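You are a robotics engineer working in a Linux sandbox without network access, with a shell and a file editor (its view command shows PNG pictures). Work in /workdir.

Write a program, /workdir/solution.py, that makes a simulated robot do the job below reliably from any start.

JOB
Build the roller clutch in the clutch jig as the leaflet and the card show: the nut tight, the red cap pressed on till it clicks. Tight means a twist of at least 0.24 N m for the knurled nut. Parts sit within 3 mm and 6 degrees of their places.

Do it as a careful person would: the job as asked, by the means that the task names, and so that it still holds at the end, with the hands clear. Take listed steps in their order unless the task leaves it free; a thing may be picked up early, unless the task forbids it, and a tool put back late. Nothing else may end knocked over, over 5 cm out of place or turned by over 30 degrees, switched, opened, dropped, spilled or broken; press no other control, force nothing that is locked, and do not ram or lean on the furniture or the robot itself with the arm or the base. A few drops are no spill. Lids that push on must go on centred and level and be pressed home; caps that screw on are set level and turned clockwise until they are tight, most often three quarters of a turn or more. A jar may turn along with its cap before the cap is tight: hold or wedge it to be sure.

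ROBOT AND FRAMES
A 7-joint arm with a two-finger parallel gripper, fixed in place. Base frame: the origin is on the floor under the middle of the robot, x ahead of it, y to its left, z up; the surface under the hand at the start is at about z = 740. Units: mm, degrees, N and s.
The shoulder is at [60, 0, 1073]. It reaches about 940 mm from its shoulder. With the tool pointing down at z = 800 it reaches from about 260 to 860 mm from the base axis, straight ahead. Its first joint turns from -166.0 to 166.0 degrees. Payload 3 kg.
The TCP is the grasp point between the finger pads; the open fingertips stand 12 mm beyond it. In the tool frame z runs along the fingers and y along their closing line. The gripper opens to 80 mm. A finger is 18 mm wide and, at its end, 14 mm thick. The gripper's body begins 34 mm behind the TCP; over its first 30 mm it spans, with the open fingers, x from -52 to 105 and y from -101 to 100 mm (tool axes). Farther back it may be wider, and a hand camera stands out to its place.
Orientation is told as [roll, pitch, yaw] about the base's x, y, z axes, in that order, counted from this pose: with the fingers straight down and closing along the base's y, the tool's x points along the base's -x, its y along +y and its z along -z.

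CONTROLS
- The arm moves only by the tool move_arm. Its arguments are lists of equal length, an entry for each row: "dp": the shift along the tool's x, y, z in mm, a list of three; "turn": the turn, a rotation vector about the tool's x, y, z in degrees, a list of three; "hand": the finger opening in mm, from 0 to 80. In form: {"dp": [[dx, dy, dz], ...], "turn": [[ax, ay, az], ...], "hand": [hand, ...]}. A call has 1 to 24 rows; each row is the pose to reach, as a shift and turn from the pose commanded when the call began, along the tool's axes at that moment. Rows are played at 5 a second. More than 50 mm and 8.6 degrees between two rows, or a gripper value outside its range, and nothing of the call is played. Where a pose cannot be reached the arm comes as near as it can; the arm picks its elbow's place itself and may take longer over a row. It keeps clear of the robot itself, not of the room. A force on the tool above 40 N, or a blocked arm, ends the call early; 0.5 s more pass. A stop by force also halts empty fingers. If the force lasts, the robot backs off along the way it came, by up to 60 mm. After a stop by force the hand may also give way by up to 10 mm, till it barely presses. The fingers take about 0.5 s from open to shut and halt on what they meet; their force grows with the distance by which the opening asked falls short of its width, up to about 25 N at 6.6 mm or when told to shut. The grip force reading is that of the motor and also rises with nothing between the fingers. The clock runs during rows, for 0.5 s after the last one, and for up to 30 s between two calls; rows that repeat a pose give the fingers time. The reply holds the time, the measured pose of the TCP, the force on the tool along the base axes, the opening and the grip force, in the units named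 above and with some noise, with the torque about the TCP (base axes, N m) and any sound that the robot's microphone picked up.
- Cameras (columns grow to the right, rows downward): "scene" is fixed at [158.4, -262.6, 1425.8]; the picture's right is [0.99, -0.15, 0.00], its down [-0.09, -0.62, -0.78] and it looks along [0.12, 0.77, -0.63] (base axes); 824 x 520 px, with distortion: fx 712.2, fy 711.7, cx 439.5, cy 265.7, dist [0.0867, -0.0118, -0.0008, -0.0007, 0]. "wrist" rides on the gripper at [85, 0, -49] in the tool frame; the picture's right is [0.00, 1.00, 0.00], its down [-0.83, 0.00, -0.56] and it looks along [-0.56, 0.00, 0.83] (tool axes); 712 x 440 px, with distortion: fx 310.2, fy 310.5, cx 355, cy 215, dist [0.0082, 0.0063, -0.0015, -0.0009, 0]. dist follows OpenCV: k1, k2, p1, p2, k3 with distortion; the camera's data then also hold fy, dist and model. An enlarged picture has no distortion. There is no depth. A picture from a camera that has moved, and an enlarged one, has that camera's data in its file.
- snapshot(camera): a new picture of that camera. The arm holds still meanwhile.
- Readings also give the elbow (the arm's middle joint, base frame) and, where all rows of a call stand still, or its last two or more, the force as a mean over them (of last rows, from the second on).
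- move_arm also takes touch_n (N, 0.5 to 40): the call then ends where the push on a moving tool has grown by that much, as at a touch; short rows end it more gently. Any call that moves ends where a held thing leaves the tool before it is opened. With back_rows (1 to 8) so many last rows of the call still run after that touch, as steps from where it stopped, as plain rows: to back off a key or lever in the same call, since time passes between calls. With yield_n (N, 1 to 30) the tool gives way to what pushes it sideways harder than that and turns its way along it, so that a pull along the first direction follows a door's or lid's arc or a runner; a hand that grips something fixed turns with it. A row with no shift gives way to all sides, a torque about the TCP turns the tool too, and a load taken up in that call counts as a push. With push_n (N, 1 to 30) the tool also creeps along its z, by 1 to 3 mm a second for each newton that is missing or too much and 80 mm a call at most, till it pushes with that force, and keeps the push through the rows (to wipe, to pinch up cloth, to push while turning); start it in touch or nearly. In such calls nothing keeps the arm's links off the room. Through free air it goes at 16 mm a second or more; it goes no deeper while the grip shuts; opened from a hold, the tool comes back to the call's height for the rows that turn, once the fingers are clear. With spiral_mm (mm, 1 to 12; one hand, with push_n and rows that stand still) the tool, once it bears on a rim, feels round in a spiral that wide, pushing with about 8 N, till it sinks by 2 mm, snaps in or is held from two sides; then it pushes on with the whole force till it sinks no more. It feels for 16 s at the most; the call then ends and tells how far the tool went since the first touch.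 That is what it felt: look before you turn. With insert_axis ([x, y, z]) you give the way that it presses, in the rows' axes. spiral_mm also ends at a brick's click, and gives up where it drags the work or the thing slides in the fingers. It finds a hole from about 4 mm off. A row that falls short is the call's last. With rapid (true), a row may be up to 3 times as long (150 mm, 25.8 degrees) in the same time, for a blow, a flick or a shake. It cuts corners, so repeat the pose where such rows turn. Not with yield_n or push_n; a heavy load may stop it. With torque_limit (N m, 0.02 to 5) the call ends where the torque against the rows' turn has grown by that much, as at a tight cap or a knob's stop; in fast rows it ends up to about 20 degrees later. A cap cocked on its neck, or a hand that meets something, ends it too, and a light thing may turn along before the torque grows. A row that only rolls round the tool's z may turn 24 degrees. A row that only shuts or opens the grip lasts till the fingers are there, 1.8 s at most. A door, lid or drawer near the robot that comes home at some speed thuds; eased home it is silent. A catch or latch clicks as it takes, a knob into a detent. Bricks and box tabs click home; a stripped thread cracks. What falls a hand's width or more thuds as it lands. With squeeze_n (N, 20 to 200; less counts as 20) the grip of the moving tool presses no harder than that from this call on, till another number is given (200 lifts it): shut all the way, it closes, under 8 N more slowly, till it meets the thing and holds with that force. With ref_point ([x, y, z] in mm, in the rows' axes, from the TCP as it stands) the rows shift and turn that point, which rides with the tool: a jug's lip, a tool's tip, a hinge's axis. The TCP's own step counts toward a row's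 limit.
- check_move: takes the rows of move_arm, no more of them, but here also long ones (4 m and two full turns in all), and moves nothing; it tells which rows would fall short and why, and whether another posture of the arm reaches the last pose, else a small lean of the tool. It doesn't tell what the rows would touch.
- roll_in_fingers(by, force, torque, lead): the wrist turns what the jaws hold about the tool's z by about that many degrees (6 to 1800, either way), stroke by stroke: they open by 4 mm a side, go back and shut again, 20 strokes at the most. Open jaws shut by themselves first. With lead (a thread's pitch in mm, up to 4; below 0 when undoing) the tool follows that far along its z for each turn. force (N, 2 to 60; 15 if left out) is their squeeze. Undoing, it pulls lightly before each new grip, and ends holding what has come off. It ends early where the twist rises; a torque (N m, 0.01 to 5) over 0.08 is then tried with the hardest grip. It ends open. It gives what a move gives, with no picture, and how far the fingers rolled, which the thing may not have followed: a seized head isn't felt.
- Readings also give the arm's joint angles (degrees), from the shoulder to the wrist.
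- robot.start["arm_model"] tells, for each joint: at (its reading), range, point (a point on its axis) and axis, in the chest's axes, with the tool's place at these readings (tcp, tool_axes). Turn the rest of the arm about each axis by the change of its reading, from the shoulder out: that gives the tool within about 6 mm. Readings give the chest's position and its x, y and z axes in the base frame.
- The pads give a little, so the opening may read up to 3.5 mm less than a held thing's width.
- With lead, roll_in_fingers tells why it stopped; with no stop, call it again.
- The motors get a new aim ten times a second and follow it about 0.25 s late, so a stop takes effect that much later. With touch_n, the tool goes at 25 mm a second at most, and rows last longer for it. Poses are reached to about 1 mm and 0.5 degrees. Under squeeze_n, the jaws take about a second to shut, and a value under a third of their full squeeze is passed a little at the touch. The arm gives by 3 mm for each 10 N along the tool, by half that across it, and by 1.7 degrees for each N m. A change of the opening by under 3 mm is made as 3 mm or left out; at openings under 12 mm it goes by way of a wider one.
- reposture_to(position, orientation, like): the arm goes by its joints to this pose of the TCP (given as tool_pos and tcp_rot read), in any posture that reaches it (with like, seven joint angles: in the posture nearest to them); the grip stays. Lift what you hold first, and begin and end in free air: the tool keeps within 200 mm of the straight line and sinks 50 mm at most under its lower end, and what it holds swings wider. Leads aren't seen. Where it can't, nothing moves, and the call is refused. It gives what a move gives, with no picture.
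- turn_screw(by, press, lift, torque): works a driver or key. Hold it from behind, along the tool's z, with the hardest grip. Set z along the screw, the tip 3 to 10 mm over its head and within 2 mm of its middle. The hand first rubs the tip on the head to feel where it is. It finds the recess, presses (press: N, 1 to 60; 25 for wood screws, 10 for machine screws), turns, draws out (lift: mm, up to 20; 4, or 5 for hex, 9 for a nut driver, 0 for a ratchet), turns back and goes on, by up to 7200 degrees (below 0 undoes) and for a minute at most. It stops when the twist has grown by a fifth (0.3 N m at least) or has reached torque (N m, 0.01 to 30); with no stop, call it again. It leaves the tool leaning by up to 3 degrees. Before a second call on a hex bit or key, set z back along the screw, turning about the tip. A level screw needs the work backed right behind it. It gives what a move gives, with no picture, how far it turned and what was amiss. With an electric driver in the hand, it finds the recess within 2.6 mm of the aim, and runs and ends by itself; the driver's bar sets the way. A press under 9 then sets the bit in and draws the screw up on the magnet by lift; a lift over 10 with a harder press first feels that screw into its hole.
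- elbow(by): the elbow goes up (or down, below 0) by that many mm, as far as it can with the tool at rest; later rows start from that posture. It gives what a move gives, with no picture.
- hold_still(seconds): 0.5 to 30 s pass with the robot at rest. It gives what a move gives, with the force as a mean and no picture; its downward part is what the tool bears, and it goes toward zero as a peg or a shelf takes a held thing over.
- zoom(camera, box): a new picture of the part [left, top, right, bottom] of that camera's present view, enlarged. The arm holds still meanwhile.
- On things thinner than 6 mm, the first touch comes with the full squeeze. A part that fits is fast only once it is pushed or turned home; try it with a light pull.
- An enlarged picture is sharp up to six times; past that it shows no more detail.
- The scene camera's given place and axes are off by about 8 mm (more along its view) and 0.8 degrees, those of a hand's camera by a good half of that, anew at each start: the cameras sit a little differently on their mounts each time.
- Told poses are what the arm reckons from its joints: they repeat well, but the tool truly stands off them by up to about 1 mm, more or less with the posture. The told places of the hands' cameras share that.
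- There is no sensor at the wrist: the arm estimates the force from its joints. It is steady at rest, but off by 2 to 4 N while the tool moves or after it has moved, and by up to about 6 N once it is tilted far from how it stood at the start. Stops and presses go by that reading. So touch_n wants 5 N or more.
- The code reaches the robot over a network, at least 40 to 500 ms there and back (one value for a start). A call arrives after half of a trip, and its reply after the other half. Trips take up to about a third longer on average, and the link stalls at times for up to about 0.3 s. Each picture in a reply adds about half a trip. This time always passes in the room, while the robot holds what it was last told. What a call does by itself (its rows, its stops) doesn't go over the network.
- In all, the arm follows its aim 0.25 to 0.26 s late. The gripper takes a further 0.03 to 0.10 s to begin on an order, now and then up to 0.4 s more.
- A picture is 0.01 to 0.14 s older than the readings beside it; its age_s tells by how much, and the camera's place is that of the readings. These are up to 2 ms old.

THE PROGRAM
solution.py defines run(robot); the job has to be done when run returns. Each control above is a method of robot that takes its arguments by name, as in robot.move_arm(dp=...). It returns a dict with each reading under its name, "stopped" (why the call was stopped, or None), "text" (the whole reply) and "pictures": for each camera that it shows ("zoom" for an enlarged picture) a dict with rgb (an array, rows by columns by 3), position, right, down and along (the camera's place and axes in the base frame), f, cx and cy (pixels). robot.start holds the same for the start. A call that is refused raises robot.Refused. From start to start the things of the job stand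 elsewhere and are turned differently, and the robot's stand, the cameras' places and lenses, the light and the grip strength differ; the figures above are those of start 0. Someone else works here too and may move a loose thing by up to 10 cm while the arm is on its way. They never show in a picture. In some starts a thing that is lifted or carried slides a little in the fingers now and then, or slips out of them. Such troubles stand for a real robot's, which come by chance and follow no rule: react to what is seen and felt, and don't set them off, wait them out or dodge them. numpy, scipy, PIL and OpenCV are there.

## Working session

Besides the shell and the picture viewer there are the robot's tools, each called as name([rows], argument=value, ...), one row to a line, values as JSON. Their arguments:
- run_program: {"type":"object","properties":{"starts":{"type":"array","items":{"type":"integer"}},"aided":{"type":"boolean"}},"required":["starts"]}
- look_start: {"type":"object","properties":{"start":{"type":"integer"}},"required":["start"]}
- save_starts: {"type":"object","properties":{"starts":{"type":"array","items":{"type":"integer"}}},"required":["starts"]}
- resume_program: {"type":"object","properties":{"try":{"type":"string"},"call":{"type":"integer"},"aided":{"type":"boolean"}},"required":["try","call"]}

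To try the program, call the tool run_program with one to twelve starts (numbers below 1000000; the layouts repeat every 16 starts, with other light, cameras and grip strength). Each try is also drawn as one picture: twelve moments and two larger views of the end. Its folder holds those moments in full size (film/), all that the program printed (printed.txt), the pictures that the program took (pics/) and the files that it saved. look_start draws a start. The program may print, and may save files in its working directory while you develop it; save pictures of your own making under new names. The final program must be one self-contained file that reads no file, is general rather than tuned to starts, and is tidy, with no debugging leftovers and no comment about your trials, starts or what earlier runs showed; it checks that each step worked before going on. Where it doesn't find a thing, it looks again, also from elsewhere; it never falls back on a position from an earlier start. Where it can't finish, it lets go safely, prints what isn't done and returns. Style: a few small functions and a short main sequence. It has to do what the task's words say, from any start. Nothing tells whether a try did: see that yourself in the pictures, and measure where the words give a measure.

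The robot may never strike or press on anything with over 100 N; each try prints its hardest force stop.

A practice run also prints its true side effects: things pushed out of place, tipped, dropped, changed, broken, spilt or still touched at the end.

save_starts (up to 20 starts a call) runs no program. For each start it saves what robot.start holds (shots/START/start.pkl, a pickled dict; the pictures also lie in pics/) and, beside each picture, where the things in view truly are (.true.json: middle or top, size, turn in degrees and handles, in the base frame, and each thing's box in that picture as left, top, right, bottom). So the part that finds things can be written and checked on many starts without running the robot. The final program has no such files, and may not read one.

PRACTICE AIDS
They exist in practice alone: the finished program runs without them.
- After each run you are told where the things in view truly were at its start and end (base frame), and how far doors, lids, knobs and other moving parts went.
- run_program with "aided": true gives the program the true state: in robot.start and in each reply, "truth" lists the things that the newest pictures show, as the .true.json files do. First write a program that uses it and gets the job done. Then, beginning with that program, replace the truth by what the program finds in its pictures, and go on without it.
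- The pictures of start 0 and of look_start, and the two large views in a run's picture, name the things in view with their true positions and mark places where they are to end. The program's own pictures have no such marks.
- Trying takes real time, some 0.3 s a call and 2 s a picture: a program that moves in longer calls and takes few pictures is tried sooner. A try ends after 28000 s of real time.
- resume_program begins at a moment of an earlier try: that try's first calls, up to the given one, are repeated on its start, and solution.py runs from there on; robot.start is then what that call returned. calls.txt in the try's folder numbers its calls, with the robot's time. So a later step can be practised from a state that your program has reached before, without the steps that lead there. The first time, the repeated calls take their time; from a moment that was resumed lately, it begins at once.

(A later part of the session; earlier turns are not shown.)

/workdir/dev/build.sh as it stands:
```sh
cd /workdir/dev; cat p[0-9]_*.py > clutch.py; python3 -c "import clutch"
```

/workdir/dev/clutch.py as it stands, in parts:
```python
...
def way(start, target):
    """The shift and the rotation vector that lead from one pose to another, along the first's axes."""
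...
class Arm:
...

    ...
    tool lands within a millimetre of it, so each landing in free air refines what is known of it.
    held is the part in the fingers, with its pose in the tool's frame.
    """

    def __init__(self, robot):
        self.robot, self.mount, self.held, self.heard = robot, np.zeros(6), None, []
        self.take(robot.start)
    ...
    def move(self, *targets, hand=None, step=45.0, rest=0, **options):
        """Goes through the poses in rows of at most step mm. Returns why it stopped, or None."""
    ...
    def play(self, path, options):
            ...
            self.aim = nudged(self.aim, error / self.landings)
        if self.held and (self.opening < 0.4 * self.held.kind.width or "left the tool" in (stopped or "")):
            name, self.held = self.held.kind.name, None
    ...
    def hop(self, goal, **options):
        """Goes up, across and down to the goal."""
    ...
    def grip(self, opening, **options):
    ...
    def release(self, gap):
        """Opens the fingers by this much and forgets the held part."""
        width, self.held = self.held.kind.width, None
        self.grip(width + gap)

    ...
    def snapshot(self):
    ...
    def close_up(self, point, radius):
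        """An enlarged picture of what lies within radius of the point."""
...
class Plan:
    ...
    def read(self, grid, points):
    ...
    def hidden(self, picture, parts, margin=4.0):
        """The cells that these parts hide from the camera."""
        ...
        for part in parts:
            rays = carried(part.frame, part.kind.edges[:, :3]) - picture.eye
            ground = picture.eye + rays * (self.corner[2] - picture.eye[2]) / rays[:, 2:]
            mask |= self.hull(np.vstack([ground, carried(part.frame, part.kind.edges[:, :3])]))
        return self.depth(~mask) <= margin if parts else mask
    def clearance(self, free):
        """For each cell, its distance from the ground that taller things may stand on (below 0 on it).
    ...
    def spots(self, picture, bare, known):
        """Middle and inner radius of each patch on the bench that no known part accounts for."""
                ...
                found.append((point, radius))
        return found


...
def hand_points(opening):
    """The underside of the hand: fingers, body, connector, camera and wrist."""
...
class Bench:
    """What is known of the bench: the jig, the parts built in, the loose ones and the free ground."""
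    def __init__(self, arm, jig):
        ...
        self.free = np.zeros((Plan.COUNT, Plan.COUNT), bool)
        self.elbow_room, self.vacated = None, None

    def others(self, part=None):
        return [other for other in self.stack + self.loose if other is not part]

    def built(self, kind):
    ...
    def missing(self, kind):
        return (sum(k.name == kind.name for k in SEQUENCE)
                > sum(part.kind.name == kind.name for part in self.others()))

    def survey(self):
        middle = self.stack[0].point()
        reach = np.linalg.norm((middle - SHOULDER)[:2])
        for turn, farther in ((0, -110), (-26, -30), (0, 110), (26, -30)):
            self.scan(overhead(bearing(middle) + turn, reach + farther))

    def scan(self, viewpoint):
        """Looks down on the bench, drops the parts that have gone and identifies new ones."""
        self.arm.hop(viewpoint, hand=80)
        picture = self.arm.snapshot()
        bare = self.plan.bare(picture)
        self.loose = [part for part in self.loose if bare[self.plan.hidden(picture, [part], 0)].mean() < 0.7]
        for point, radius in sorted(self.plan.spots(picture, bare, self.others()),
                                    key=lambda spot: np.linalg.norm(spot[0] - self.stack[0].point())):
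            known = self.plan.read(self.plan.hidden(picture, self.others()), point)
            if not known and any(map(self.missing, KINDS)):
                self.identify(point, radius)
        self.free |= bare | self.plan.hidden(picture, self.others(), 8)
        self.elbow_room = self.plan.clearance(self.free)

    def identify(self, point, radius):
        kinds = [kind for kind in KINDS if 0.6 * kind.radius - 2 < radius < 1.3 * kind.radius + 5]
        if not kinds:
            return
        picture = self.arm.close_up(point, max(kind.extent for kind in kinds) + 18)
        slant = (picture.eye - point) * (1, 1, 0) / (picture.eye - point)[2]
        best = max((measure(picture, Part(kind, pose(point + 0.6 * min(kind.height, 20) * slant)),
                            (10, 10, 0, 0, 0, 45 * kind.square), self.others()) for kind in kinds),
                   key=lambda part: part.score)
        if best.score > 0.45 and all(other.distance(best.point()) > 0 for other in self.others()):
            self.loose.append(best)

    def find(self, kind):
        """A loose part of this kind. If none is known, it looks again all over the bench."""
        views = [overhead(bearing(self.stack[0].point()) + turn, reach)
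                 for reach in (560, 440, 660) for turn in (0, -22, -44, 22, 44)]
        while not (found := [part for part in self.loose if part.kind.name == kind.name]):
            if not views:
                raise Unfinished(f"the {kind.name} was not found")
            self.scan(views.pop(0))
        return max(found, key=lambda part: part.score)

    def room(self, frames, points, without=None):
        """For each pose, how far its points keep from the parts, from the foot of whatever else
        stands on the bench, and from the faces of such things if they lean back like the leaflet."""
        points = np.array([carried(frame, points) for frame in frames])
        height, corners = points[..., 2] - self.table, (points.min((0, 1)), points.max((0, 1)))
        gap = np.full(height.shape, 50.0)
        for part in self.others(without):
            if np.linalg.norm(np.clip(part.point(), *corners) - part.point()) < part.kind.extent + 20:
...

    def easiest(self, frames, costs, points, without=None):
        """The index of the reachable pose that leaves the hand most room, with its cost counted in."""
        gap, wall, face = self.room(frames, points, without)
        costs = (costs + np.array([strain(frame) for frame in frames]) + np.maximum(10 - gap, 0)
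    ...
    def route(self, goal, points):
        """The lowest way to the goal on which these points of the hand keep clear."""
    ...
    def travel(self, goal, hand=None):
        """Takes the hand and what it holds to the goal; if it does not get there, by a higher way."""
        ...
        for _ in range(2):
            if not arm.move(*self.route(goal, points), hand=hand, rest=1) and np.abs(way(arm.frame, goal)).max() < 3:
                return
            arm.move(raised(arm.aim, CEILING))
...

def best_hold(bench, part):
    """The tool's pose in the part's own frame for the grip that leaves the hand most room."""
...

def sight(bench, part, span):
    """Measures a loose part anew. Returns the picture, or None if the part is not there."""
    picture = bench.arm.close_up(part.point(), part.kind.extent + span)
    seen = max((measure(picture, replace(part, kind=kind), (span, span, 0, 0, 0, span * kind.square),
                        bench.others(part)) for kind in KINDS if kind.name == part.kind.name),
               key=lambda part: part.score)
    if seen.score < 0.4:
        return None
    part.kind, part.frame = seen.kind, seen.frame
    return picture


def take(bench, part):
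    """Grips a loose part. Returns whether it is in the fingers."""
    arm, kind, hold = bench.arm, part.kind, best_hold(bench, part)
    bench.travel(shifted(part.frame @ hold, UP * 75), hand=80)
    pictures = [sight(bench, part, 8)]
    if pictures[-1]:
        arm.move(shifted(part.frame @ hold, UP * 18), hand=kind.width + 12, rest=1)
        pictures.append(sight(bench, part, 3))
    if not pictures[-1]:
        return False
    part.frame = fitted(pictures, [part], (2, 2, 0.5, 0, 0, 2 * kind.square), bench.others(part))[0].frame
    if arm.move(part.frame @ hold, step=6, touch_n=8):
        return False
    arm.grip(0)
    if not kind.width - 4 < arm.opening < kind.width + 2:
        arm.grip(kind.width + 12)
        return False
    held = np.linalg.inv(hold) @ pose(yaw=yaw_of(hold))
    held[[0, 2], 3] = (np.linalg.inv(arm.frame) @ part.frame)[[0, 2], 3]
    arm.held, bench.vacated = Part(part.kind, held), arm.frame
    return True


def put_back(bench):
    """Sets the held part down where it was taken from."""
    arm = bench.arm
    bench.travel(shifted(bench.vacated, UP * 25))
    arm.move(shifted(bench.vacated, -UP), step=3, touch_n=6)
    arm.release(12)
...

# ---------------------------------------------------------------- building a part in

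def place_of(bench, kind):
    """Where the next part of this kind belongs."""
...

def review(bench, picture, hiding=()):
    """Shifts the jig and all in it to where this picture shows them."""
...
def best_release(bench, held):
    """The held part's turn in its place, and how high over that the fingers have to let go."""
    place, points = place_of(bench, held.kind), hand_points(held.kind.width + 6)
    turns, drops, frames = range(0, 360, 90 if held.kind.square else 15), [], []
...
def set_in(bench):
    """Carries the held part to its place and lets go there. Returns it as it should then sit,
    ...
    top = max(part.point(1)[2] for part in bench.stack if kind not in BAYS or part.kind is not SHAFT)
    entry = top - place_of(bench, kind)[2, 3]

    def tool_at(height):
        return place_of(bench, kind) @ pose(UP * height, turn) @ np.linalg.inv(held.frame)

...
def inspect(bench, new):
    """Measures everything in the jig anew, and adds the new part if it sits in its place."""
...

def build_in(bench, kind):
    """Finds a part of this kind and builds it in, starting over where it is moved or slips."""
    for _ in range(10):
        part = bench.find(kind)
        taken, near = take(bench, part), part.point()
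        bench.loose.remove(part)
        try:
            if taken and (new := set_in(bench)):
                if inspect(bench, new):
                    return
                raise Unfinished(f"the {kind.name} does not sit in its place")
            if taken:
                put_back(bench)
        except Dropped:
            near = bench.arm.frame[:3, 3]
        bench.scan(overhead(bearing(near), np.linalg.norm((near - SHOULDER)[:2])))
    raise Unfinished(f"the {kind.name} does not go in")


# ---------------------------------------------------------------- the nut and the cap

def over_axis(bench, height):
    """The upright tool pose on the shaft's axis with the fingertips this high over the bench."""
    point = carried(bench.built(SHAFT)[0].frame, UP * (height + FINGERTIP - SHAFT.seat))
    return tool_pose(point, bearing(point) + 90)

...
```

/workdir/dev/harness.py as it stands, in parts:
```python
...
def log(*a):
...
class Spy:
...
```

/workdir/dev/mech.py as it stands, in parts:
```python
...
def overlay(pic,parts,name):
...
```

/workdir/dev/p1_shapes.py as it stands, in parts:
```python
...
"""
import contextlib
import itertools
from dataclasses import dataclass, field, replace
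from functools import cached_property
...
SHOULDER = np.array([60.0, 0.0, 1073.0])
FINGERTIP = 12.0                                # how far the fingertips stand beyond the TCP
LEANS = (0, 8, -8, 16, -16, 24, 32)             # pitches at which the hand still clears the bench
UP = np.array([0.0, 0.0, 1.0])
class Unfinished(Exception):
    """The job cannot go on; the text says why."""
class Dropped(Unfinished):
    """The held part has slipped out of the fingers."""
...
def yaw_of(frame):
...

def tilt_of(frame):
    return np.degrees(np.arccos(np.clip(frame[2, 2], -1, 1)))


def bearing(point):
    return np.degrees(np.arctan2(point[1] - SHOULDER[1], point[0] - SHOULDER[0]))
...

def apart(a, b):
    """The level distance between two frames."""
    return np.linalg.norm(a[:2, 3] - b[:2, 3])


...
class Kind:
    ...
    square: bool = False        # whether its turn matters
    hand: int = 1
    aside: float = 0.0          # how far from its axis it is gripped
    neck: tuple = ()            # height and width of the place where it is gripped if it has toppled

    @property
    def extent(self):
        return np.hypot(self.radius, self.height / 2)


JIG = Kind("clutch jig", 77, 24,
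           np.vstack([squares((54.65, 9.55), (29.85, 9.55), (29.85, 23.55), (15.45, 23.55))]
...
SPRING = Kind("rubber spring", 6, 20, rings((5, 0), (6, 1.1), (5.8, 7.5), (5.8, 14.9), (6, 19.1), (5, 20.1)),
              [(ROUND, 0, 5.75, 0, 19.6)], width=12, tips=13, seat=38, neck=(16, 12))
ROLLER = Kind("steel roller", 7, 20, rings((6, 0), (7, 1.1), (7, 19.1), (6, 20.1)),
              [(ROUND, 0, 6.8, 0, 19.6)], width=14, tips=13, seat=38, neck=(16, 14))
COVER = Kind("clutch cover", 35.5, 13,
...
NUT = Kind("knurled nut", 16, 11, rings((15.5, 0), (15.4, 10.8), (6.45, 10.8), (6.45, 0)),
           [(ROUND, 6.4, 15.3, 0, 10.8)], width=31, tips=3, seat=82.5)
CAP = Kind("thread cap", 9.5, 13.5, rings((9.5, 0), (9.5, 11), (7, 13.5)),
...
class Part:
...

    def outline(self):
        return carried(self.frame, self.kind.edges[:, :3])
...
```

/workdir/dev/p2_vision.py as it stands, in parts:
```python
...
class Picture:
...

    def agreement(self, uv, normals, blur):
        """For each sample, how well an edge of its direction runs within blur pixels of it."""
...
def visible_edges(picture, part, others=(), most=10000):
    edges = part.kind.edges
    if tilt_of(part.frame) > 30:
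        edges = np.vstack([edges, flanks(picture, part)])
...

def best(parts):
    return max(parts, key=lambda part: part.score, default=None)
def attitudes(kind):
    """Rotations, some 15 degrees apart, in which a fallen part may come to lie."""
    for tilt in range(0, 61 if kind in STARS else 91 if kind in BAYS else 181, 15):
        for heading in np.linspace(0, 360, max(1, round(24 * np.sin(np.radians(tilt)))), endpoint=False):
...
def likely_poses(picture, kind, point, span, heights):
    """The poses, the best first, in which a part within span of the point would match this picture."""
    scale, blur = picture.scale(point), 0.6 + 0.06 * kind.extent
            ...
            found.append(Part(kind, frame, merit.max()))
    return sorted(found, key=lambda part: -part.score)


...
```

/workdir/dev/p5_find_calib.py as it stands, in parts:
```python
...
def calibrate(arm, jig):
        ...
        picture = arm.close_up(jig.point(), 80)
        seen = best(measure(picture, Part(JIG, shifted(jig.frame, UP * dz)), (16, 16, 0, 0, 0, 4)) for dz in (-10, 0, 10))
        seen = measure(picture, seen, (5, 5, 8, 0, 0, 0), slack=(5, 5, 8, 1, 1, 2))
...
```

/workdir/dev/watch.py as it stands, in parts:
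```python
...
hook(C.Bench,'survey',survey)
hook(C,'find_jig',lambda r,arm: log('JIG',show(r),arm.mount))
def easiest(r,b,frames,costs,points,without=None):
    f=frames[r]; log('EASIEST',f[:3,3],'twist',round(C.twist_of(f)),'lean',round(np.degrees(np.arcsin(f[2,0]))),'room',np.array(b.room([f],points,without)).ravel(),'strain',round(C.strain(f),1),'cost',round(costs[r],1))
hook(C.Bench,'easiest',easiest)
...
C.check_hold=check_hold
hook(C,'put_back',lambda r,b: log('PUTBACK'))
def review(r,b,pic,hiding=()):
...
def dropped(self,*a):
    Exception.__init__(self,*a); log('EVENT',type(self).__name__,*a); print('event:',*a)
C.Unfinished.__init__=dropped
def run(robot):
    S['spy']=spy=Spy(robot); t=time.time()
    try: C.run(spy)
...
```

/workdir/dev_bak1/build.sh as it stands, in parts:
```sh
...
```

```bash
cd /workdir/dev; python3 - <<'E'
def sub(f,a,b,n=1):
    s=open(f).read(); assert s.count(a)>=1,(f,a); open(f,'w').write(s.replace(a,b,n))
sub('p2_vision.py','def best(parts):','def clearest(parts):')
sub('p5_find_calib.py','seen = best(','seen = clearest(',2)
sub('p1_shapes.py','''    hand: int = 1
''','''    reversible: bool = False    # whether it may stand on either end
    hand: int = 1
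''')
sub('p1_shapes.py','seat=38, neck=(16, 12))','seat=38, reversible=True, neck=(16, 12))')
sub('p1_shapes.py','seat=38, neck=(16, 14))','seat=38, reversible=True, neck=(16, 14))')
sub('p1_shapes.py','tips=3, seat=82.5)','tips=3, seat=82.5, reversible=True)')
sub('p1_shapes.py','''    def outline(self):''','''    @property
    def tilt(self):
        tilt = np.degrees(np.arccos(np.clip(self.frame[2, 2], -1, 1)))
        return min(tilt, 180 - tilt) if self.kind.reversible else tilt

    def outline(self):''')
sub('p1_shapes.py','''def tilt_of(frame):
    return np.degrees(np.arccos(np.clip(frame[2, 2], -1, 1)))


''','')
sub('p1_shapes.py','''def apart(a, b):
    """The level distance between two frames."""
    return np.linalg.norm(a[:2, 3] - b[:2, 3])
''','''def apart(a, b):
    """The level distance between two points."""
    return np.linalg.norm((a - b)[..., :2], axis=-1)
''')
sub('p2_vision.py','if tilt_of(part.frame) > 30:','if part.tilt > 30:')
sub('p2_vision.py','91 if kind in BAYS else 181','91 if kind.reversible else 181')
sub('p2_vision.py','''    def agreement(self''','''    def forget(self, parts):
        """Wipes out the edges that these parts account for."""
        for part in parts:
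            edges, width = visible_edges(self, part, parts), int(1 + 1.2 * self.scale(part.point()))
            ends = [self.project(carried(part.frame, edges[:, :3] + k * edges[:, 3:])) for k in (-1.5, 1.5)]
            cv2.polylines(self.edge_field, list(np.stack(ends, 1).round().astype(np.int32)), False, (0, 0), width)
        self.spread.clear()

    def agreement(self''')
sub('p4_bench.py','''            rays = carried(part.frame, part.kind.edges[:, :3]) - picture.eye
''','''            rays = part.outline() - picture.eye
''')
sub('p4_bench.py','np.vstack([ground, carried(part.frame, part.kind.edges[:, :3])])','np.vstack([ground, part.outline()])')
s=open('p6_bench.py').read()
a=s.index("    def survey("); b=s.index("    def room(")
s=s[:a]+'''    def survey(self):
        middle = self.stack[0].point()
        for turn, farther in ((0, -110), (-26, -30), (0, 110), (26, -30)):
            for point, radius in self.scan(overhead(bearing(middle) + turn, apart(middle, SHOULDER) + farther), middle):
                self.identify(point, radius)

    def scan(self, viewpoint, near):
        """Looks down on the bench and drops the parts that have gone. Then yields, the nearest first,
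        each spot that no known part accounts for."""
        self.arm.hop(viewpoint, hand=80)
        picture = self.arm.snapshot()
        bare = self.plan.bare(picture)
        self.loose = [part for part in self.loose if bare[self.plan.hidden(picture, [part], 0)].mean() < 0.7]
        for point, radius in sorted(self.plan.spots(picture, bare, self.others()), key=lambda spot: apart(spot[0], near)):
            if any(map(self.missing, KINDS)) and not self.plan.read(self.plan.hidden(picture, self.others()), point):
                yield point, radius
        self.free |= bare | self.plan.hidden(picture, self.others(), 8)
        self.elbow_room = self.plan.clearance(self.free)

    def identify(self, point, radius):
        """Looks from where the hand is for a part that stands upright at this spot."""
        kinds = [kind for kind in KINDS if 0.6 * kind.radius - 2 < radius < 1.3 * kind.radius + 5]
        if not kinds:
            return
        picture = self.arm.close_up(point, max(kind.extent for kind in kinds) + 18)
        slant = (picture.eye - point) * (1, 1, 0) / (picture.eye - point)[2]
        part = clearest(measure(picture, Part(kind, pose(point + 0.6 * min(kind.height, 20) * slant)),
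                                (10, 10, 0, 0, 0, 45 * kind.square), self.others()) for kind in kinds)
        if part.score > 0.45 and all(other.distance(part.point()) > 0 for other in self.others()):
            self.loose.append(part)

    def locate(self, name, point, span):
        """Looks from three sides for a part that may lie anyhow, and on anything, within span of the point."""
        kinds, pictures, asides = [kind for kind in KINDS if kind.name == name], [], np.arange(-180, 180, 30)
        heaps = [part.point(1)[2] - self.table for part in self.others() if apart(part.point(), point) < span + 10]
        heights = np.arange(0, max(heaps, default=0) + 15, 28)
        point = point * (1, 1, 0) + UP * (self.table + min(kinds[0].radius, kinds[0].height / 2) + heights.mean())
        for turn, pitch, distance in ((0, 24, 170), (-90, 0, 115), (90, 0, 115)):
            frames = [facing(point, distance, bearing(point) + turn + aside, pitch) for aside in asides]
            self.travel(frames[self.easiest(frames, 0.15 * np.abs(asides), hand_points(80))], hand=80)
            pictures.append(self.arm.close_up(point, span + kinds[0].extent + 0.4 * heights[-1]))
        part = clearest(filter(self.possible, fallen(pictures, kinds, point, span, heights - heights.mean(), self.others())))
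        if part and part.score > 0.42:
            if part.tilt < 5:
                foot = part.point() - UP * part.kind.height / 2
                part.frame = pose((*foot[:2], foot[2] if foot[2] > self.table + 2 else self.table), yaw_of(part.frame))
            self.loose.append(part)

    def possible(self, part):
        """Whether a part can lie so, with the bench and the known parts where they are."""
        points = part.outline()
        return (points[:, 2].min() > self.table - 3 and all(other.distance(points).min() > -2.5 for other in self.stack)
                and all(np.linalg.norm(other.point() - part.point()) > 8 for other in self.loose))

    def find(self, kind, near):
        """A loose part of this kind. If one is missing, it looks again: first near, then all over."""
        middle = self.stack[0].point()
        views = [overhead(bearing(near), apart(near, SHOULDER))]
        views += [overhead(bearing(middle) + turn, reach) for reach in (560, 440, 660) for turn in (0, -22, -44, 22, 44)]
        for viewpoint in views:
            if not self.missing(kind):
                break
            fresh = []
            for point, radius in self.scan(viewpoint, near):
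                if self.plan.read(self.plan.depth(self.free), point) < 3 + radius / 2:
                    self.identify(point, radius)
                elif radius < kind.extent + 8:
                    fresh.append((point, 10 + 0.7 * kind.extent))
            for point, span in fresh[:3] + [(near, 55), (middle, 65)] * (viewpoint is views[0]):
                if self.missing(kind):
                    self.locate(kind.name, point, span)
        for part in self.loose[::-1]:
            if part.kind.name == kind.name:
                return part
        raise Unfinished(f"the {kind.name} was not found")

    def open_ground(self):
        """A few places within easy reach that have most room around them."""
        points = self.plan.points[::15, ::15].reshape(-1, 3)
        room = np.min([self.plan.read(self.plan.depth(self.free), points),
                       *[apart(points, part.point()) - part.kind.radius for part in self.others()]], 0)
        handy = carried(pose(SHOULDER, bearing(self.stack[0].point())), (450, 0, 0))
        return points[np.argsort(0.08 * apart(points, handy) - np.minimum(room, 70))[:12:2]]

'''+s[b:]
s=s.replace("        self.elbow_room, self.vacated = None, None","        self.elbow_room = None")
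s=s.replace("        gap = np.full(height.shape, 50.0)\n","        gap = np.minimum(4 * height - 2, 50)\n")
s=s.replace('''how far its points keep from the parts, from''','''how far its points keep from the bench and the parts, from''')
s=s.replace('''            if not arm.move(*self.route(goal, points), hand=hand, rest=1) and np.abs(way(arm.frame, goal)).max() < 3:
''','''            stopped = arm.move(*self.route(goal, points), hand=hand, step=25 if arm.held else 45, rest=1)
            if not stopped and np.abs(way(arm.frame, goal)).max() < 3:
''')
open('p6_bench.py','w').write(s)
open('p2_vision.py','a').write('''

def fallen(pictures, kinds, point, span, heights, known):
    """The best fits for a part that lies anyhow near the point, among the known parts."""
    wiped = copy.copy(pictures[0])
    wiped.edge_field, wiped.spread = pictures[0].edge_field.copy(), {}
    wiped.forget(known)
    guesses = []
    for guess in sorted((guess for kind in kinds for guess in likely_poses(wiped, kind, point, span, heights)),
                        key=lambda guess: -guess.score):
        if len(guesses) < 12 and sum(apart(guess.point(), other.point()) < 6 for other in guesses) < 6:
            guesses.append(guess)
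    return [triangulated(pictures, guess, known) for guess in guesses]
''')
sub('p2_vision.py','''    return sorted(found, key=lambda part: -part.score)
''','''    return found
''')
sub('p2_vision.py','"""The poses, the best first, in which a part within span of the point would match this picture."""','"""For each attitude and height, the place within span of the point where the part matches best."""')
sub('p1_shapes.py','import contextlib\n','import contextlib\nimport copy\n')

s=open('p7_job.py').read()
a=s.index("def best_hold("); b=s.index("def sight(")
s=s[:a]+'''def standing_holds(part):
    """Ways to grip a part from its top: the tool's pose, the width between the fingers and a cost."""
    kind = part.kind
    frame = part.frame if part.frame[2, 2] > 0 or not kind.reversible else part.turned((180, 0, 0)).frame
    for yaw, lean, side in itertools.product(range(0, 360, 90 if kind.square else 15), LEANS,
                                             (1, -1) if kind.aside else (1,)):
        height = kind.tips + 3 + 9 * abs(np.sin(np.radians(lean)))
        tool = frame @ tool_pose(UP * height, yaw, lean) @ pose((0, side * kind.aside, 3 - FINGERTIP))
        yield tool, kind.width, 0.4 * abs(lean) + 2 * (lean != 0) + 60 * abs(tool[2, 1])


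def lying_holds(part):
    """Ways to grip a toppled part: leaning toward its top so as to stand it up, or else just to move it."""
    kind, (height, width) = part.kind, part.kind.neck
    for axis in [part.frame[:3, 2], -part.frame[:3, 2]][:1 + kind.reversible]:
        point, heading = part.point() + (height - kind.height / 2) * axis, np.degrees(np.arctan2(-axis[1], -axis[0]))
        for turn, pitch in ((0, -22), (0, -16), (0, 0), (180, 0)):
            depth = min(4, point[2] - part.outline()[:, 2].min() - 1.2 + 9 * np.sin(np.radians(pitch)))
            yield tool_pose(point, heading + turn, pitch) @ pose((0, 0, depth - FINGERTIP)), width, 3 * (22 + pitch)
        for turn, aside in itertools.product((90, -90), (0, 4, -4) if kind.height < 60 else ()):
            yield tool_pose(part.point(), heading + turn) @ pose((aside, 0, 3 - FINGERTIP)), kind.height, 70 + abs(aside)


def best_hold(bench, part):
    """The grip that leaves the hand most room: the tool's pose in the part's frame, and the width."""
    holds = list(lying_holds(part) if part.kind.neck and 45 < part.tilt < 135 else standing_holds(part))
    tools, widths, costs = zip(*holds)
    index = bench.easiest(tools, costs, np.array([hand_points(width + 12) for width in widths]))
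    return np.linalg.inv(part.frame) @ tools[index], widths[index]


'''+s[b:]
a=s.index("def sight("); b=s.index("# ---------------------------------------------------------------- building a part in")
s=s[:a]+'''def sight(bench, part, span):
    """Measures a standing part anew. Returns the picture, or None if the part is not there."""
    picture = bench.arm.close_up(part.point(), part.kind.extent + span)
    seen = clearest(measure(picture, replace(part, kind=kind), (span, span, 0, 0, 0, span * kind.square), bench.others())
                    for kind in KINDS if kind.name == part.kind.name)
    if seen.score < 0.4:
        return None
    part.kind, part.frame = seen.kind, seen.frame
    return picture


def approach(bench, part, hold, width):
    """Brings the open fingers over the part, measuring it on the way. Returns whether it is there."""
    bench.travel(shifted(part.frame @ hold, UP * 75), hand=80)
    if not part.tilt and not (far := sight(bench, part, 8)):
        return False
    bench.arm.move(shifted(part.frame @ hold, UP * 18), hand=width + 12, rest=1)
    if not part.tilt:
        if not (near := sight(bench, part, 3)):
            return False
        part.frame = fitted([far, near], [part], (2, 2, 0.5, 0, 0, 2 * part.kind.square), bench.others())[0].frame
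    return True


def take(bench, part):
    """Grips a loose part. Returns whether it is in the fingers."""
    arm, (hold, width) = bench.arm, best_hold(bench, part)
    if not approach(bench, part, hold, width):
        return False
    if arm.move(part.frame @ hold, step=6, touch_n=8) and arm.frame[2, 3] > (part.frame @ hold)[2, 3] + 2:
        return False
    arm.grip(0)
    if not width - 4 < arm.opening < width + 2:
        arm.grip(width + 12)
        return False
    held = np.linalg.inv(hold) @ pose(yaw=0 if part.tilt else yaw_of(hold))
    held[[0, 2], 3] = (np.linalg.inv(arm.frame) @ part.frame)[[0, 2], 3]
    arm.held, arm.width = Part(part.kind, held), width
    return True


def set_down(bench):
    """Stands the held part on open ground, as upright as the hand can bring it. Returns where."""
    arm, frames, costs, places = bench.arm, [], [], bench.open_ground()
    for pitch in range(-24, 91, 2):
        part = Part(arm.held.kind, tool_pose((0, 0, 0), 0, pitch) @ arm.held.frame)
        tool, points = tool_pose(-part.point() * (1, 1, 0) - UP * part.outline()[:, 2].min(), 0, pitch), hand_points(arm.width + 12)
        if carried(tool, points)[:, 2].min() > 0.6:
            frames += [pose(place, bearing(place) + turn) @ tool for place in places for turn in range(-90, 181, 45)]
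            costs += [3 * part.tilt + 0.1 * abs(pitch)] * (len(frames) - len(costs))
    goal = frames[bench.easiest(frames, costs, points)]
    bench.travel(shifted(goal, UP * 20))
    arm.move(shifted(goal, -UP), step=2, touch_n=6)
    place = Part(arm.held.kind, arm.frame @ arm.held.frame).point()
    arm.release(12)
    arm.move(shifted(arm.aim, UP * 75), step=15)
    return place


'''+s[b:]
a=s.index("def place_of("); b=s.index("def review(")
s=s[:a]+'''def places_of(bench, kind):
    """The free places where a part of this kind belongs."""
    host = bench.stack[0] if kind is SHAFT else bench.built(STARS[0] if kind in BAYS else SHAFT)[0]
    frame = host.frame @ pose((0, 0, kind.seat - host.kind.seat))
    if kind not in BAYS:
        return [frame]
    x, y = BAYS[kind]
    bays = [frame @ pose(yaw=90 * k) @ pose((x, host.kind.hand * y, 0)) for k in range(4)]
    return [bay for bay in bays if all(apart(bay[:3, 3], part.point()) > 10 for part in bench.built(kind))]


def in_place(bench, part):
    return not part.tilt and any(np.linalg.norm(way(place, part.frame)[:3]) < 2.5
                                 and abs(wrapped(yaw_of(place) - yaw_of(part.frame), 90)) * part.kind.square < 5
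                                 for place in places_of(bench, part.kind))


'''+s[b:]
s=s.replace("place_of(bench, held.kind),","places_of(bench, held.kind)[0],").replace("place_of(bench, kind)[2, 3]","places_of(bench, kind)[0][2, 3]").replace("place_of(bench, kind) @","places_of(bench, kind)[0] @")
a=s.index("def build_in("); b=s.index("# ---------------------------------------------------------------- the nut")
s=s[:a]+'''def build_in(bench, kind):
    """Finds a part of this kind and builds it in, starting over where it is moved, slips or jams."""
    near = bench.stack[0].point()
    for _ in range(12):
        part = bench.find(kind, near)
        bench.loose.remove(part)
        try:
            if in_place(bench, part):
                new = part
            elif not take(bench, part):
                near = part.point()
                continue
            elif part.tilt or not (new := set_in(bench)):
                near = set_down(bench)
                continue
        except Dropped:
            near = bench.arm.frame[:3, 3]
            continue
        if inspect(bench, new):
            return
        near = new.point()
    raise Unfinished(f"the {kind.name} does not go in")


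'''+s[b:]
s=s.replace("put_back(bench)","set_down(bench)")
open('p7_job.py','w').write(s)
sub('p3_arm.py','self.opening < 0.4 * self.held.kind.width','self.opening < 0.4 * self.width')
sub('p3_arm.py','''        width, self.held = self.held.kind.width, None
        self.grip(width + gap)''','''        self.held = None
        self.grip(self.width + gap)''')
sub('p3_arm.py','self.robot, self.mount, self.held, self.heard = robot, np.zeros(6), None, []','self.robot, self.mount, self.heard = robot, np.zeros(6), []\n        self.held, self.width = None, 0.0')
sub('p3_arm.py',"with its pose in the tool's frame.","with its pose in the tool's frame and its width between them.")
s=open('p6_bench.py').read()
s=s.replace('''    def others(self, part=None):
        return [other for other in self.stack + self.loose if other is not part]
''','''    def others(self, part=None):
        return [other for other in self.stack + self.loose if other is not part]
''').replace("def room(self, frames, points, without=None):","def room(self, frames, points):").replace("self.others(without)","self.others()").replace("def easiest(self, frames, costs, points, without=None):","def easiest(self, frames, costs, points):").replace("self.room(frames, points, without)","self.room(frames, points)")
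s=s.replace("        points = np.array([carried(frame, points) for frame in frames])\n","        frames = np.array(frames)\n        points = points @ frames[:, :3, :3].transpose(0, 2, 1) + frames[:, None, :3, 3]\n")
open('p6_bench.py','w').write(s)
E
sh build.sh; python3 - <<'E'
import sys; sys.path.insert(0,'/workdir/dev')
from clutch import *
print([len(hand_points(w)) for w in (12,19,24,26,32,80)])
print(Part(SPRING,pose((1,2,3),37.3)).tilt, Part(SPRING,nudged(pose((1,2,3),37.3),np.r_[1,1,0,0,0,3])).tilt)
E
```

```text
[498, 498, 498, 498, 498, 498]
8.537736462515939e-07 1.2074182697257333e-06
```

```bash
cd /workdir/dev; python3 - <<'E'
def sub(f,a,b,n=1):
    s=open(f).read(); assert s.count(a)>=1,(f,a); open(f,'w').write(s.replace(a,b,n))
sub('p1_shapes.py','''    def outline(self):''','''    @property
    def standing(self):
        return self.tilt < 1

    def outline(self):''')
s=open('p7_job.py').read()
s=s.replace("if not part.tilt and not (far","if part.standing and not (far").replace("    if not part.tilt:\n","    if part.standing:\n").replace("yaw=0 if part.tilt else yaw_of(hold)","yaw=yaw_of(hold) if part.standing else 0").replace("return not part.tilt and any(","return part.standing and any(").replace("elif part.tilt or not (new := set_in(bench)):","elif not (part.standing and (new := set_in(bench))):")
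open('p7_job.py','w').write(s)
s=open('watch.py').read()
s=s.replace("def easiest(r,b,frames,costs,points,without=None):","def easiest(r,b,frames,costs,points):").replace("b.room([f],points,without)","b.room([f],points[r] if points.ndim==3 else points)")
s=s.replace("hook(C,'put_back',lambda r,b: log('PUTBACK'))","""hook(C,'set_down',lambda r,b: log('SETDOWN',r))
def pack(p):
    q={a:b for a,b in p.shot.items() if a!='rgb'}; q['png']=cv2.imencode('.png',p.rgb)[1]; return dict(pic=q,mount=S['bench'].arm.mount,frame=p.fingers.frame,opening=p.fingers.opening)
_fa=C.fallen
def fallen(pictures,kinds,point,span,heights,known):
    t=time.process_time(); r=_fa(pictures,kinds,point,span,heights,known); b=S['bench']; S['views']=pictures
    CASES.append(dict(what='fallen',n=S['spy'].n,views=[pack(p) for p in pictures],kinds=[PK(C.Part(k,np.eye(4)))[0] for k in kinds],point=point,span=span,heights=heights,stack=[PK(p) for p in b.stack],loose=[PK(p) for p in b.loose],truth=S['spy'].truth))
    log('FALLEN',kinds[0].name,point,round(span),heights,'cpu %.0f'%(time.process_time()-t),[(round(p.score,2),round(p.tilt),int(b.possible(p))) for p in r]); return r
C.fallen=fallen
_lo=C.Bench.locate
def locate(b,name,point,span):
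    n=len(b.loose); _lo(b,name,point,span); new=b.loose[n:]
    log('LOCATE',*[f"{np.round(p.point(),1)} tilt {p.tilt:.0f} s{p.score:.2f}"+truth_near(p) for p in new])
    for i,p in enumerate(S['views']): overlay(p,new,tag(f'loc{i}'))
C.Bench.locate=locate
CHAOS=dict(p=0,lean=0,kinds=None,frac=(.15,1),last=None)
_tr=C.Bench.travel
def travel(b,goal,hand=None):
    a=b.arm; rng=S['rng']; key=len(b.stack)
    if a.held and key not in S['done'] and a.held.kind.name.split()[-1] in (CHAOS['kinds'] or [a.held.kind.name.split()[-1]]):
        S['done'].add(key)
        if rng.random()<CHAOS['p']:
            pts=np.vstack([C.hand_points(0),C.carried(a.held.frame,a.held.kind.edges[::4,:3])]); path=b.route(goal,pts); k=max(2,min(int(round(rng.uniform(*CHAOS['frac'])*8)),8))
            lean=C.pose(pitch=-35*(a.held.kind.neck!=() and rng.random()<CHAOS['lean']))
            log('CHAOS',a.held.kind.name,k); print('chaos',a.held.kind.name.split()[-1],k,end='; ')
            a.move(*path[:k-1],path[k-1]@lean,step=25); a.held=None
            a.move(path[k]@lean,step=25,hand=a.width+10); a.grip(0); raise C.Dropped('(on purpose)')
    return _tr(b,goal,hand)
C.Bench.travel=travel
_tn=C.tighten_nut
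def tighten(b):
    if CHAOS['p']: raise C.Unfinished('(end of practice)')
    _tn(b)
C.tighten_nut=tighten""")
s=s.replace("hook(C,'find_jig'","hook(C.Bench,'__init__',lambda r,b,*a: S.update(bench=b))\nhook(C,'find_jig'")
s=s.replace("S['spy']=spy=Spy(robot);","S['rng']=np.random.default_rng(int(time.time()*1000)%100000); S['done']=set(); S['spy']=spy=Spy(robot);")
s=s.replace("print('event:',*a)","'purpose' in a[0] or print('event:',*a)")
open('watch.py','w').write(s)
E
sh build.sh; python3 -c "import watch"; rm -f log.txt
cat > ../solution.py <<'E'
import sys; sys.path.insert(0,'/workdir/dev')
from watch import run, CHAOS
CHAOS.update(p=0.7, lean=0.5)
E
```

```text
(no output)
```

run_program(starts=[10,11,12,13], aided=true)

```text
start 10: the program ran to its end; ended at 1669 s after 839 calls; force stops 0; side effects: none; picture: runs/024_start10/film.png
truly, at the start (base frame, mm): clutch shaft middle [234.0, 563.0, 780.0], turned 50.0 degrees; bronze bush middle [87.0, 471.0, 744.0], turned -4.0 degrees; clutch drum middle [238.0, 769.0, 755.0], turned 31.0 degrees; cam star middle [97.0, 583.0, 750.0], turned -146.0 degrees; rubber spring middle [503.0, 567.0, 750.0], turned 156.0 degrees; steel roller middle [493.0, 402.0, 750.0], turned -93.0 degrees; rubber spring middle [452.0, 521.0, 750.0], turned -127.0 degrees; steel roller middle [403.0, 479.0, 750.0], turned -159.0 degrees; rubber spring middle [145.0, 526.0, 750.0], turned -15.0 degrees; steel roller middle [283.0, 371.0, 750.0], turned 45.0 degrees; rubber spring middle [531.0, 330.0, 750.0], turned 169.0 degrees; steel roller middle [429.0, 419.0, 750.0], turned 127.0 degrees; clutch cover middle [220.0, 414.0, 746.0], turned -93.0 degrees; knurled nut middle [450.0, 305.0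, 745.0], turned -19.0 degrees; thread cap middle [570.0, 450.0, 747.0], turned -29.0 degrees
truly, at the end (base frame, mm): clutch shaft middle [337.0, 514.0, 790.0], turned 45.0 degrees; clutch drum middle [336.0, 514.0, 788.0], turned -2.0 degrees; cam star middle [337.0, 514.0, 789.0], turned -135.0 degrees; rubber spring middle [325.0, 487.0, 788.0], turned 75.0 degrees; steel roller middle [292.0, 292.0, 747.0], turned 138.0 degrees; rubber spring middle [411.0, 497.0, 746.0], turned -46.0 degrees; steel roller middle [403.0, 479.0, 750.0], turned -159.0 degrees; rubber spring middle [311.0, 527.0, 788.0], turned -90.0 degrees; steel roller middle [283.0, 371.0, 750.0], turned 45.0 degrees; rubber spring middle [350.0, 539.0, 788.0], turned -146.0 degrees; steel roller middle [353.0, 292.0, 747.0], turned -52.0 degrees; clutch cover middle [220.0, 414.0, 746.0], turned -93.0 degrees; knurled nut middle [450.0, 305.0, 745.0], turned -19.0 degrees; thread cap middle [570.0, 450.0, 747.0], turned -29.0 degrees; clutch leaflet middle [549.0, 706.0, 873.0], turned -47.0 degrees
chaos bush 4; chaos drum 3; chaos star 5; chaos spring 2; chaos spring 2; event: a place is out of reach
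Not done: a place is out of reach. Not built in: rubber spring, steel roller, steel roller, steel roller, steel roller, clutch cover, knurled nut, thread cap.

start 11: the program ran to its end; ended at 744 s after 398 calls; force stops 0; side effects: none; picture: runs/024_start11/film.png
truly, at the start (base frame, mm): clutch shaft middle [328.0, 695.0, 780.0], turned 13.0 degrees; bronze bush middle [50.0, 710.0, 744.0], turned 72.0 degrees; clutch drum middle [169.0, 780.0, 755.0], turned 32.0 degrees; cam star middle [191.0, 378.0, 750.0], turned 133.0 degrees; rubber spring middle [95.0, 540.0, 750.0], turned -22.0 degrees; steel roller middle [395.0, 582.0, 750.0], turned -120.0 degrees; rubber spring middle [432.0, 445.0, 750.0], turned 38.0 degrees; steel roller middle [399.0, 509.0, 750.0], turned 133.0 degrees; rubber spring middle [311.0, 636.0, 750.0], turned -143.0 degrees; steel roller middle [381.0, 622.0, 750.0], turned 169.0 degrees; rubber spring middle [442.0, 331.0, 750.0], turned 120.0 degrees; steel roller middle [504.0, 508.0, 750.0], turned -134.0 degrees; clutch cover middle [183.0, 600.0, 746.0], turned -66.0 degrees; knurled nut middle [161.0, 467.0, 745.0], turned 134.0 degrees; thread cap middle [533.0, 406.0, 747.0], turned -135.0 degrees; grey lead middle [-46.0, 855.0, 743.0]
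truly, at the end (base frame, mm): clutch shaft middle [302.0, 550.0, 790.0], turned 45.0 degrees; clutch drum middle [301.0, 550.0, 788.0], turned -12.0 degrees; cam star middle [302.0, 550.0, 789.0], turned 135.0 degrees; rubber spring middle [233.0, 491.0, 746.0], turned 20.0 degrees; steel roller middle [395.0, 582.0, 750.0], turned -120.0 degrees; rubber spring middle [432.0, 445.0, 750.0], turned 38.0 degrees; steel roller middle [399.0, 509.0, 750.0], turned 133.0 degrees; rubber spring middle [311.0, 636.0, 750.0], turned -143.0 degrees; steel roller middle [326.0, 394.0, 747.0], turned 130.0 degrees; rubber spring middle [315.0, 575.0, 788.0], turned 135.0 degrees; steel roller middle [504.0, 508.0, 750.0], turned -134.0 degrees; clutch cover middle [183.0, 600.0, 746.0], turned -66.0 degrees; knurled nut middle [161.0, 467.0, 745.0], turned 134.0 degrees; thread cap middle [533.0, 406.0, 747.0], turned -135.0 degrees; clutch leaflet middle [518.0, 768.0, 873.0], turned -44.0 degrees
chaos drum 6; chaos star 4; chaos spring 6; event: a place is out of reach
Not done: a place is out of reach. Not built in: rubber spring, rubber spring, rubber spring, steel roller, steel roller, steel roller, steel roller, clutch cover, knurled nut, thread cap.

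start 12: the program ran to its end; ended at 105 s after 69 calls; force stops 0; side effects: none; picture: runs/024_start12/film.png
truly, at the start (base frame, mm): clutch shaft middle [235.0, 407.0, 780.0], turned -110.0 degrees; bronze bush middle [56.0, 729.0, 744.0], turned 167.0 degrees; clutch drum middle [359.0, 725.0, 755.0], turned -129.0 degrees; cam star middle [140.0, 614.0, 750.0], turned -137.0 degrees; rubber spring middle [438.0, 601.0, 750.0], turned -101.0 degrees; steel roller middle [316.0, 484.0, 750.0], turned 26.0 degrees; rubber spring middle [387.0, 475.0, 750.0], turned 65.0 degrees; steel roller middle [403.0, 243.0, 750.0], turned 81.0 degrees; rubber spring middle [498.0, 467.0, 750.0], turned 67.0 degrees; steel roller middle [317.0, 659.0, 750.0], turned 27.0 degrees; rubber spring middle [384.0, 407.0, 750.0], turned 171.0 degrees; steel roller middle [449.0, 677.0, 750.0], turned -159.0 degrees; clutch cover middle [558.0, 525.0, 746.0], turned 20.0 degrees; knurled nut middle [361.0, 343.0, 745.0], turned -152.0 degrees; thread cap middle [256.0, 500.0, 747.0], turned -96.0 degrees
truly, at the end (base frame, mm): clutch shaft middle [241.0, 456.0, 756.0], turned -46.0 degrees; bronze bush middle [56.0, 729.0, 744.0], turned 167.0 degrees; clutch drum middle [359.0, 725.0, 755.0], turned -129.0 degrees; cam star middle [140.0, 614.0, 750.0], turned -137.0 degrees; rubber spring middle [438.0, 601.0, 750.0], turned -101.0 degrees; steel roller middle [316.0, 484.0, 750.0], turned 27.0 degrees; rubber spring middle [387.0, 475.0, 750.0], turned 65.0 degrees; rubber spring middle [498.0, 467.0, 750.0], turned 67.0 degrees; steel roller middle [317.0, 659.0, 750.0], turned 27.0 degrees; rubber spring middle [384.0, 407.0, 750.0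], turned 171.0 degrees; steel roller middle [449.0, 677.0, 750.0], turned -159.0 degrees; clutch cover middle [558.0, 525.0, 746.0], turned 20.0 degrees; knurled nut middle [361.0, 343.0, 745.0], turned -152.0 degrees; thread cap middle [256.0, 500.0, 747.0], turned -96.0 degrees
chaos shaft 5; ile "/workdir/dev/clutch.py", line 337, in sample
    return cv2.remap(image, uv[..., 0], uv[..., 1], interpolation)
           ~~~~~~~~~^^^^^^^^^^^^^^^^^^^^^^^^^^^^^^^^^^^^^^^^^^^^^^
cv2.error: OpenCV(4.12.0) /io/opencv/modules/imgproc/src/imgwarp.cpp:1713: error: (-215:Assertion failed) dst.cols < SHRT_MAX && dst.rows < SHRT_MAX && src.cols < SHRT_MAX && src.rows < SHRT_MAX in function 'remap'

start 13: the program ran to its end; ended at 2207 s after 1072 calls; force stops 0; side effects: none; picture: runs/024_start13/film.png
truly, at the start (base frame, mm): clutch shaft middle [345.0, 543.0, 780.0], turned -56.0 degrees; bronze bush middle [6.0, 590.0, 744.0], turned 52.0 degrees; clutch drum middle [115.0, 688.0, 755.0], turned -91.0 degrees; cam star middle [225.0, 807.0, 750.0], turned -37.0 degrees; rubber spring middle [107.0, 485.0, 750.0], turned -123.0 degrees; steel roller middle [462.0, 591.0, 750.0], turned -96.0 degrees; rubber spring middle [86.0, 561.0, 750.0], turned -19.0 degrees; steel roller middle [143.0, 557.0, 750.0], turned -178.0 degrees; rubber spring middle [445.0, 538.0, 750.0], turned 60.0 degrees; steel roller middle [291.0, 651.0, 750.0], turned -72.0 degrees; rubber spring middle [498.0, 463.0, 750.0], turned 89.0 degrees; steel roller middle [244.0, 666.0, 750.0], turned 156.0 degrees; clutch cover middle [361.0, 332.0, 746.0], turned 12.0 degrees; knurled nut middle [533.0, 581.0, 745.0], turned 60.0 degrees; thread cap middle [189.0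, 441.0, 747.0], turned 48.0 degrees
truly, at the end (base frame, mm): clutch shaft middle [267.0, 585.0, 790.0], turned -45.0 degrees; clutch drum middle [268.0, 585.0, 788.0], turned -95.0 degrees; cam star middle [268.0, 585.0, 789.0], turned -44.0 degrees; rubber spring middle [256.0, 559.0, 788.0], turned 106.0 degrees; steel roller middle [408.0, 594.0, 750.0], turned -84.0 degrees; rubber spring middle [280.0, 611.0, 788.0], turned -71.0 degrees; steel roller middle [143.0, 557.0, 750.0], turned -178.0 degrees; rubber spring middle [293.0, 572.0, 788.0], turned 179.0 degrees; steel roller middle [291.0, 651.0, 750.0], turned -72.0 degrees; rubber spring middle [241.0, 597.0, 788.0], turned 171.0 degrees; steel roller middle [228.0, 662.0, 747.0], turned 103.0 degrees; clutch cover middle [361.0, 332.0, 746.0], turned 12.0 degrees; thread cap middle [189.0, 441.0, 747.0], turned 48.0 degrees; clutch leaflet middle [542.0, 770.0, 873.0], turned -43.0 degrees; clutch card middle [156.0, 978.0, 829.0], turned -48.0 degrees; grey lead middle [-82.0, 891.0, 743.0]
chaos bush 3; chaos drum 5; chaos star 7; chaos spring 7; chaos spring 5; chaos spring 3; chaos spring 4; chaos roller 3; event: a place is out of reach
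Not done: a place is out of reach. Not built in: steel roller, steel roller, steel roller, steel roller, clutch cover, knurled nut, thread cap.
```

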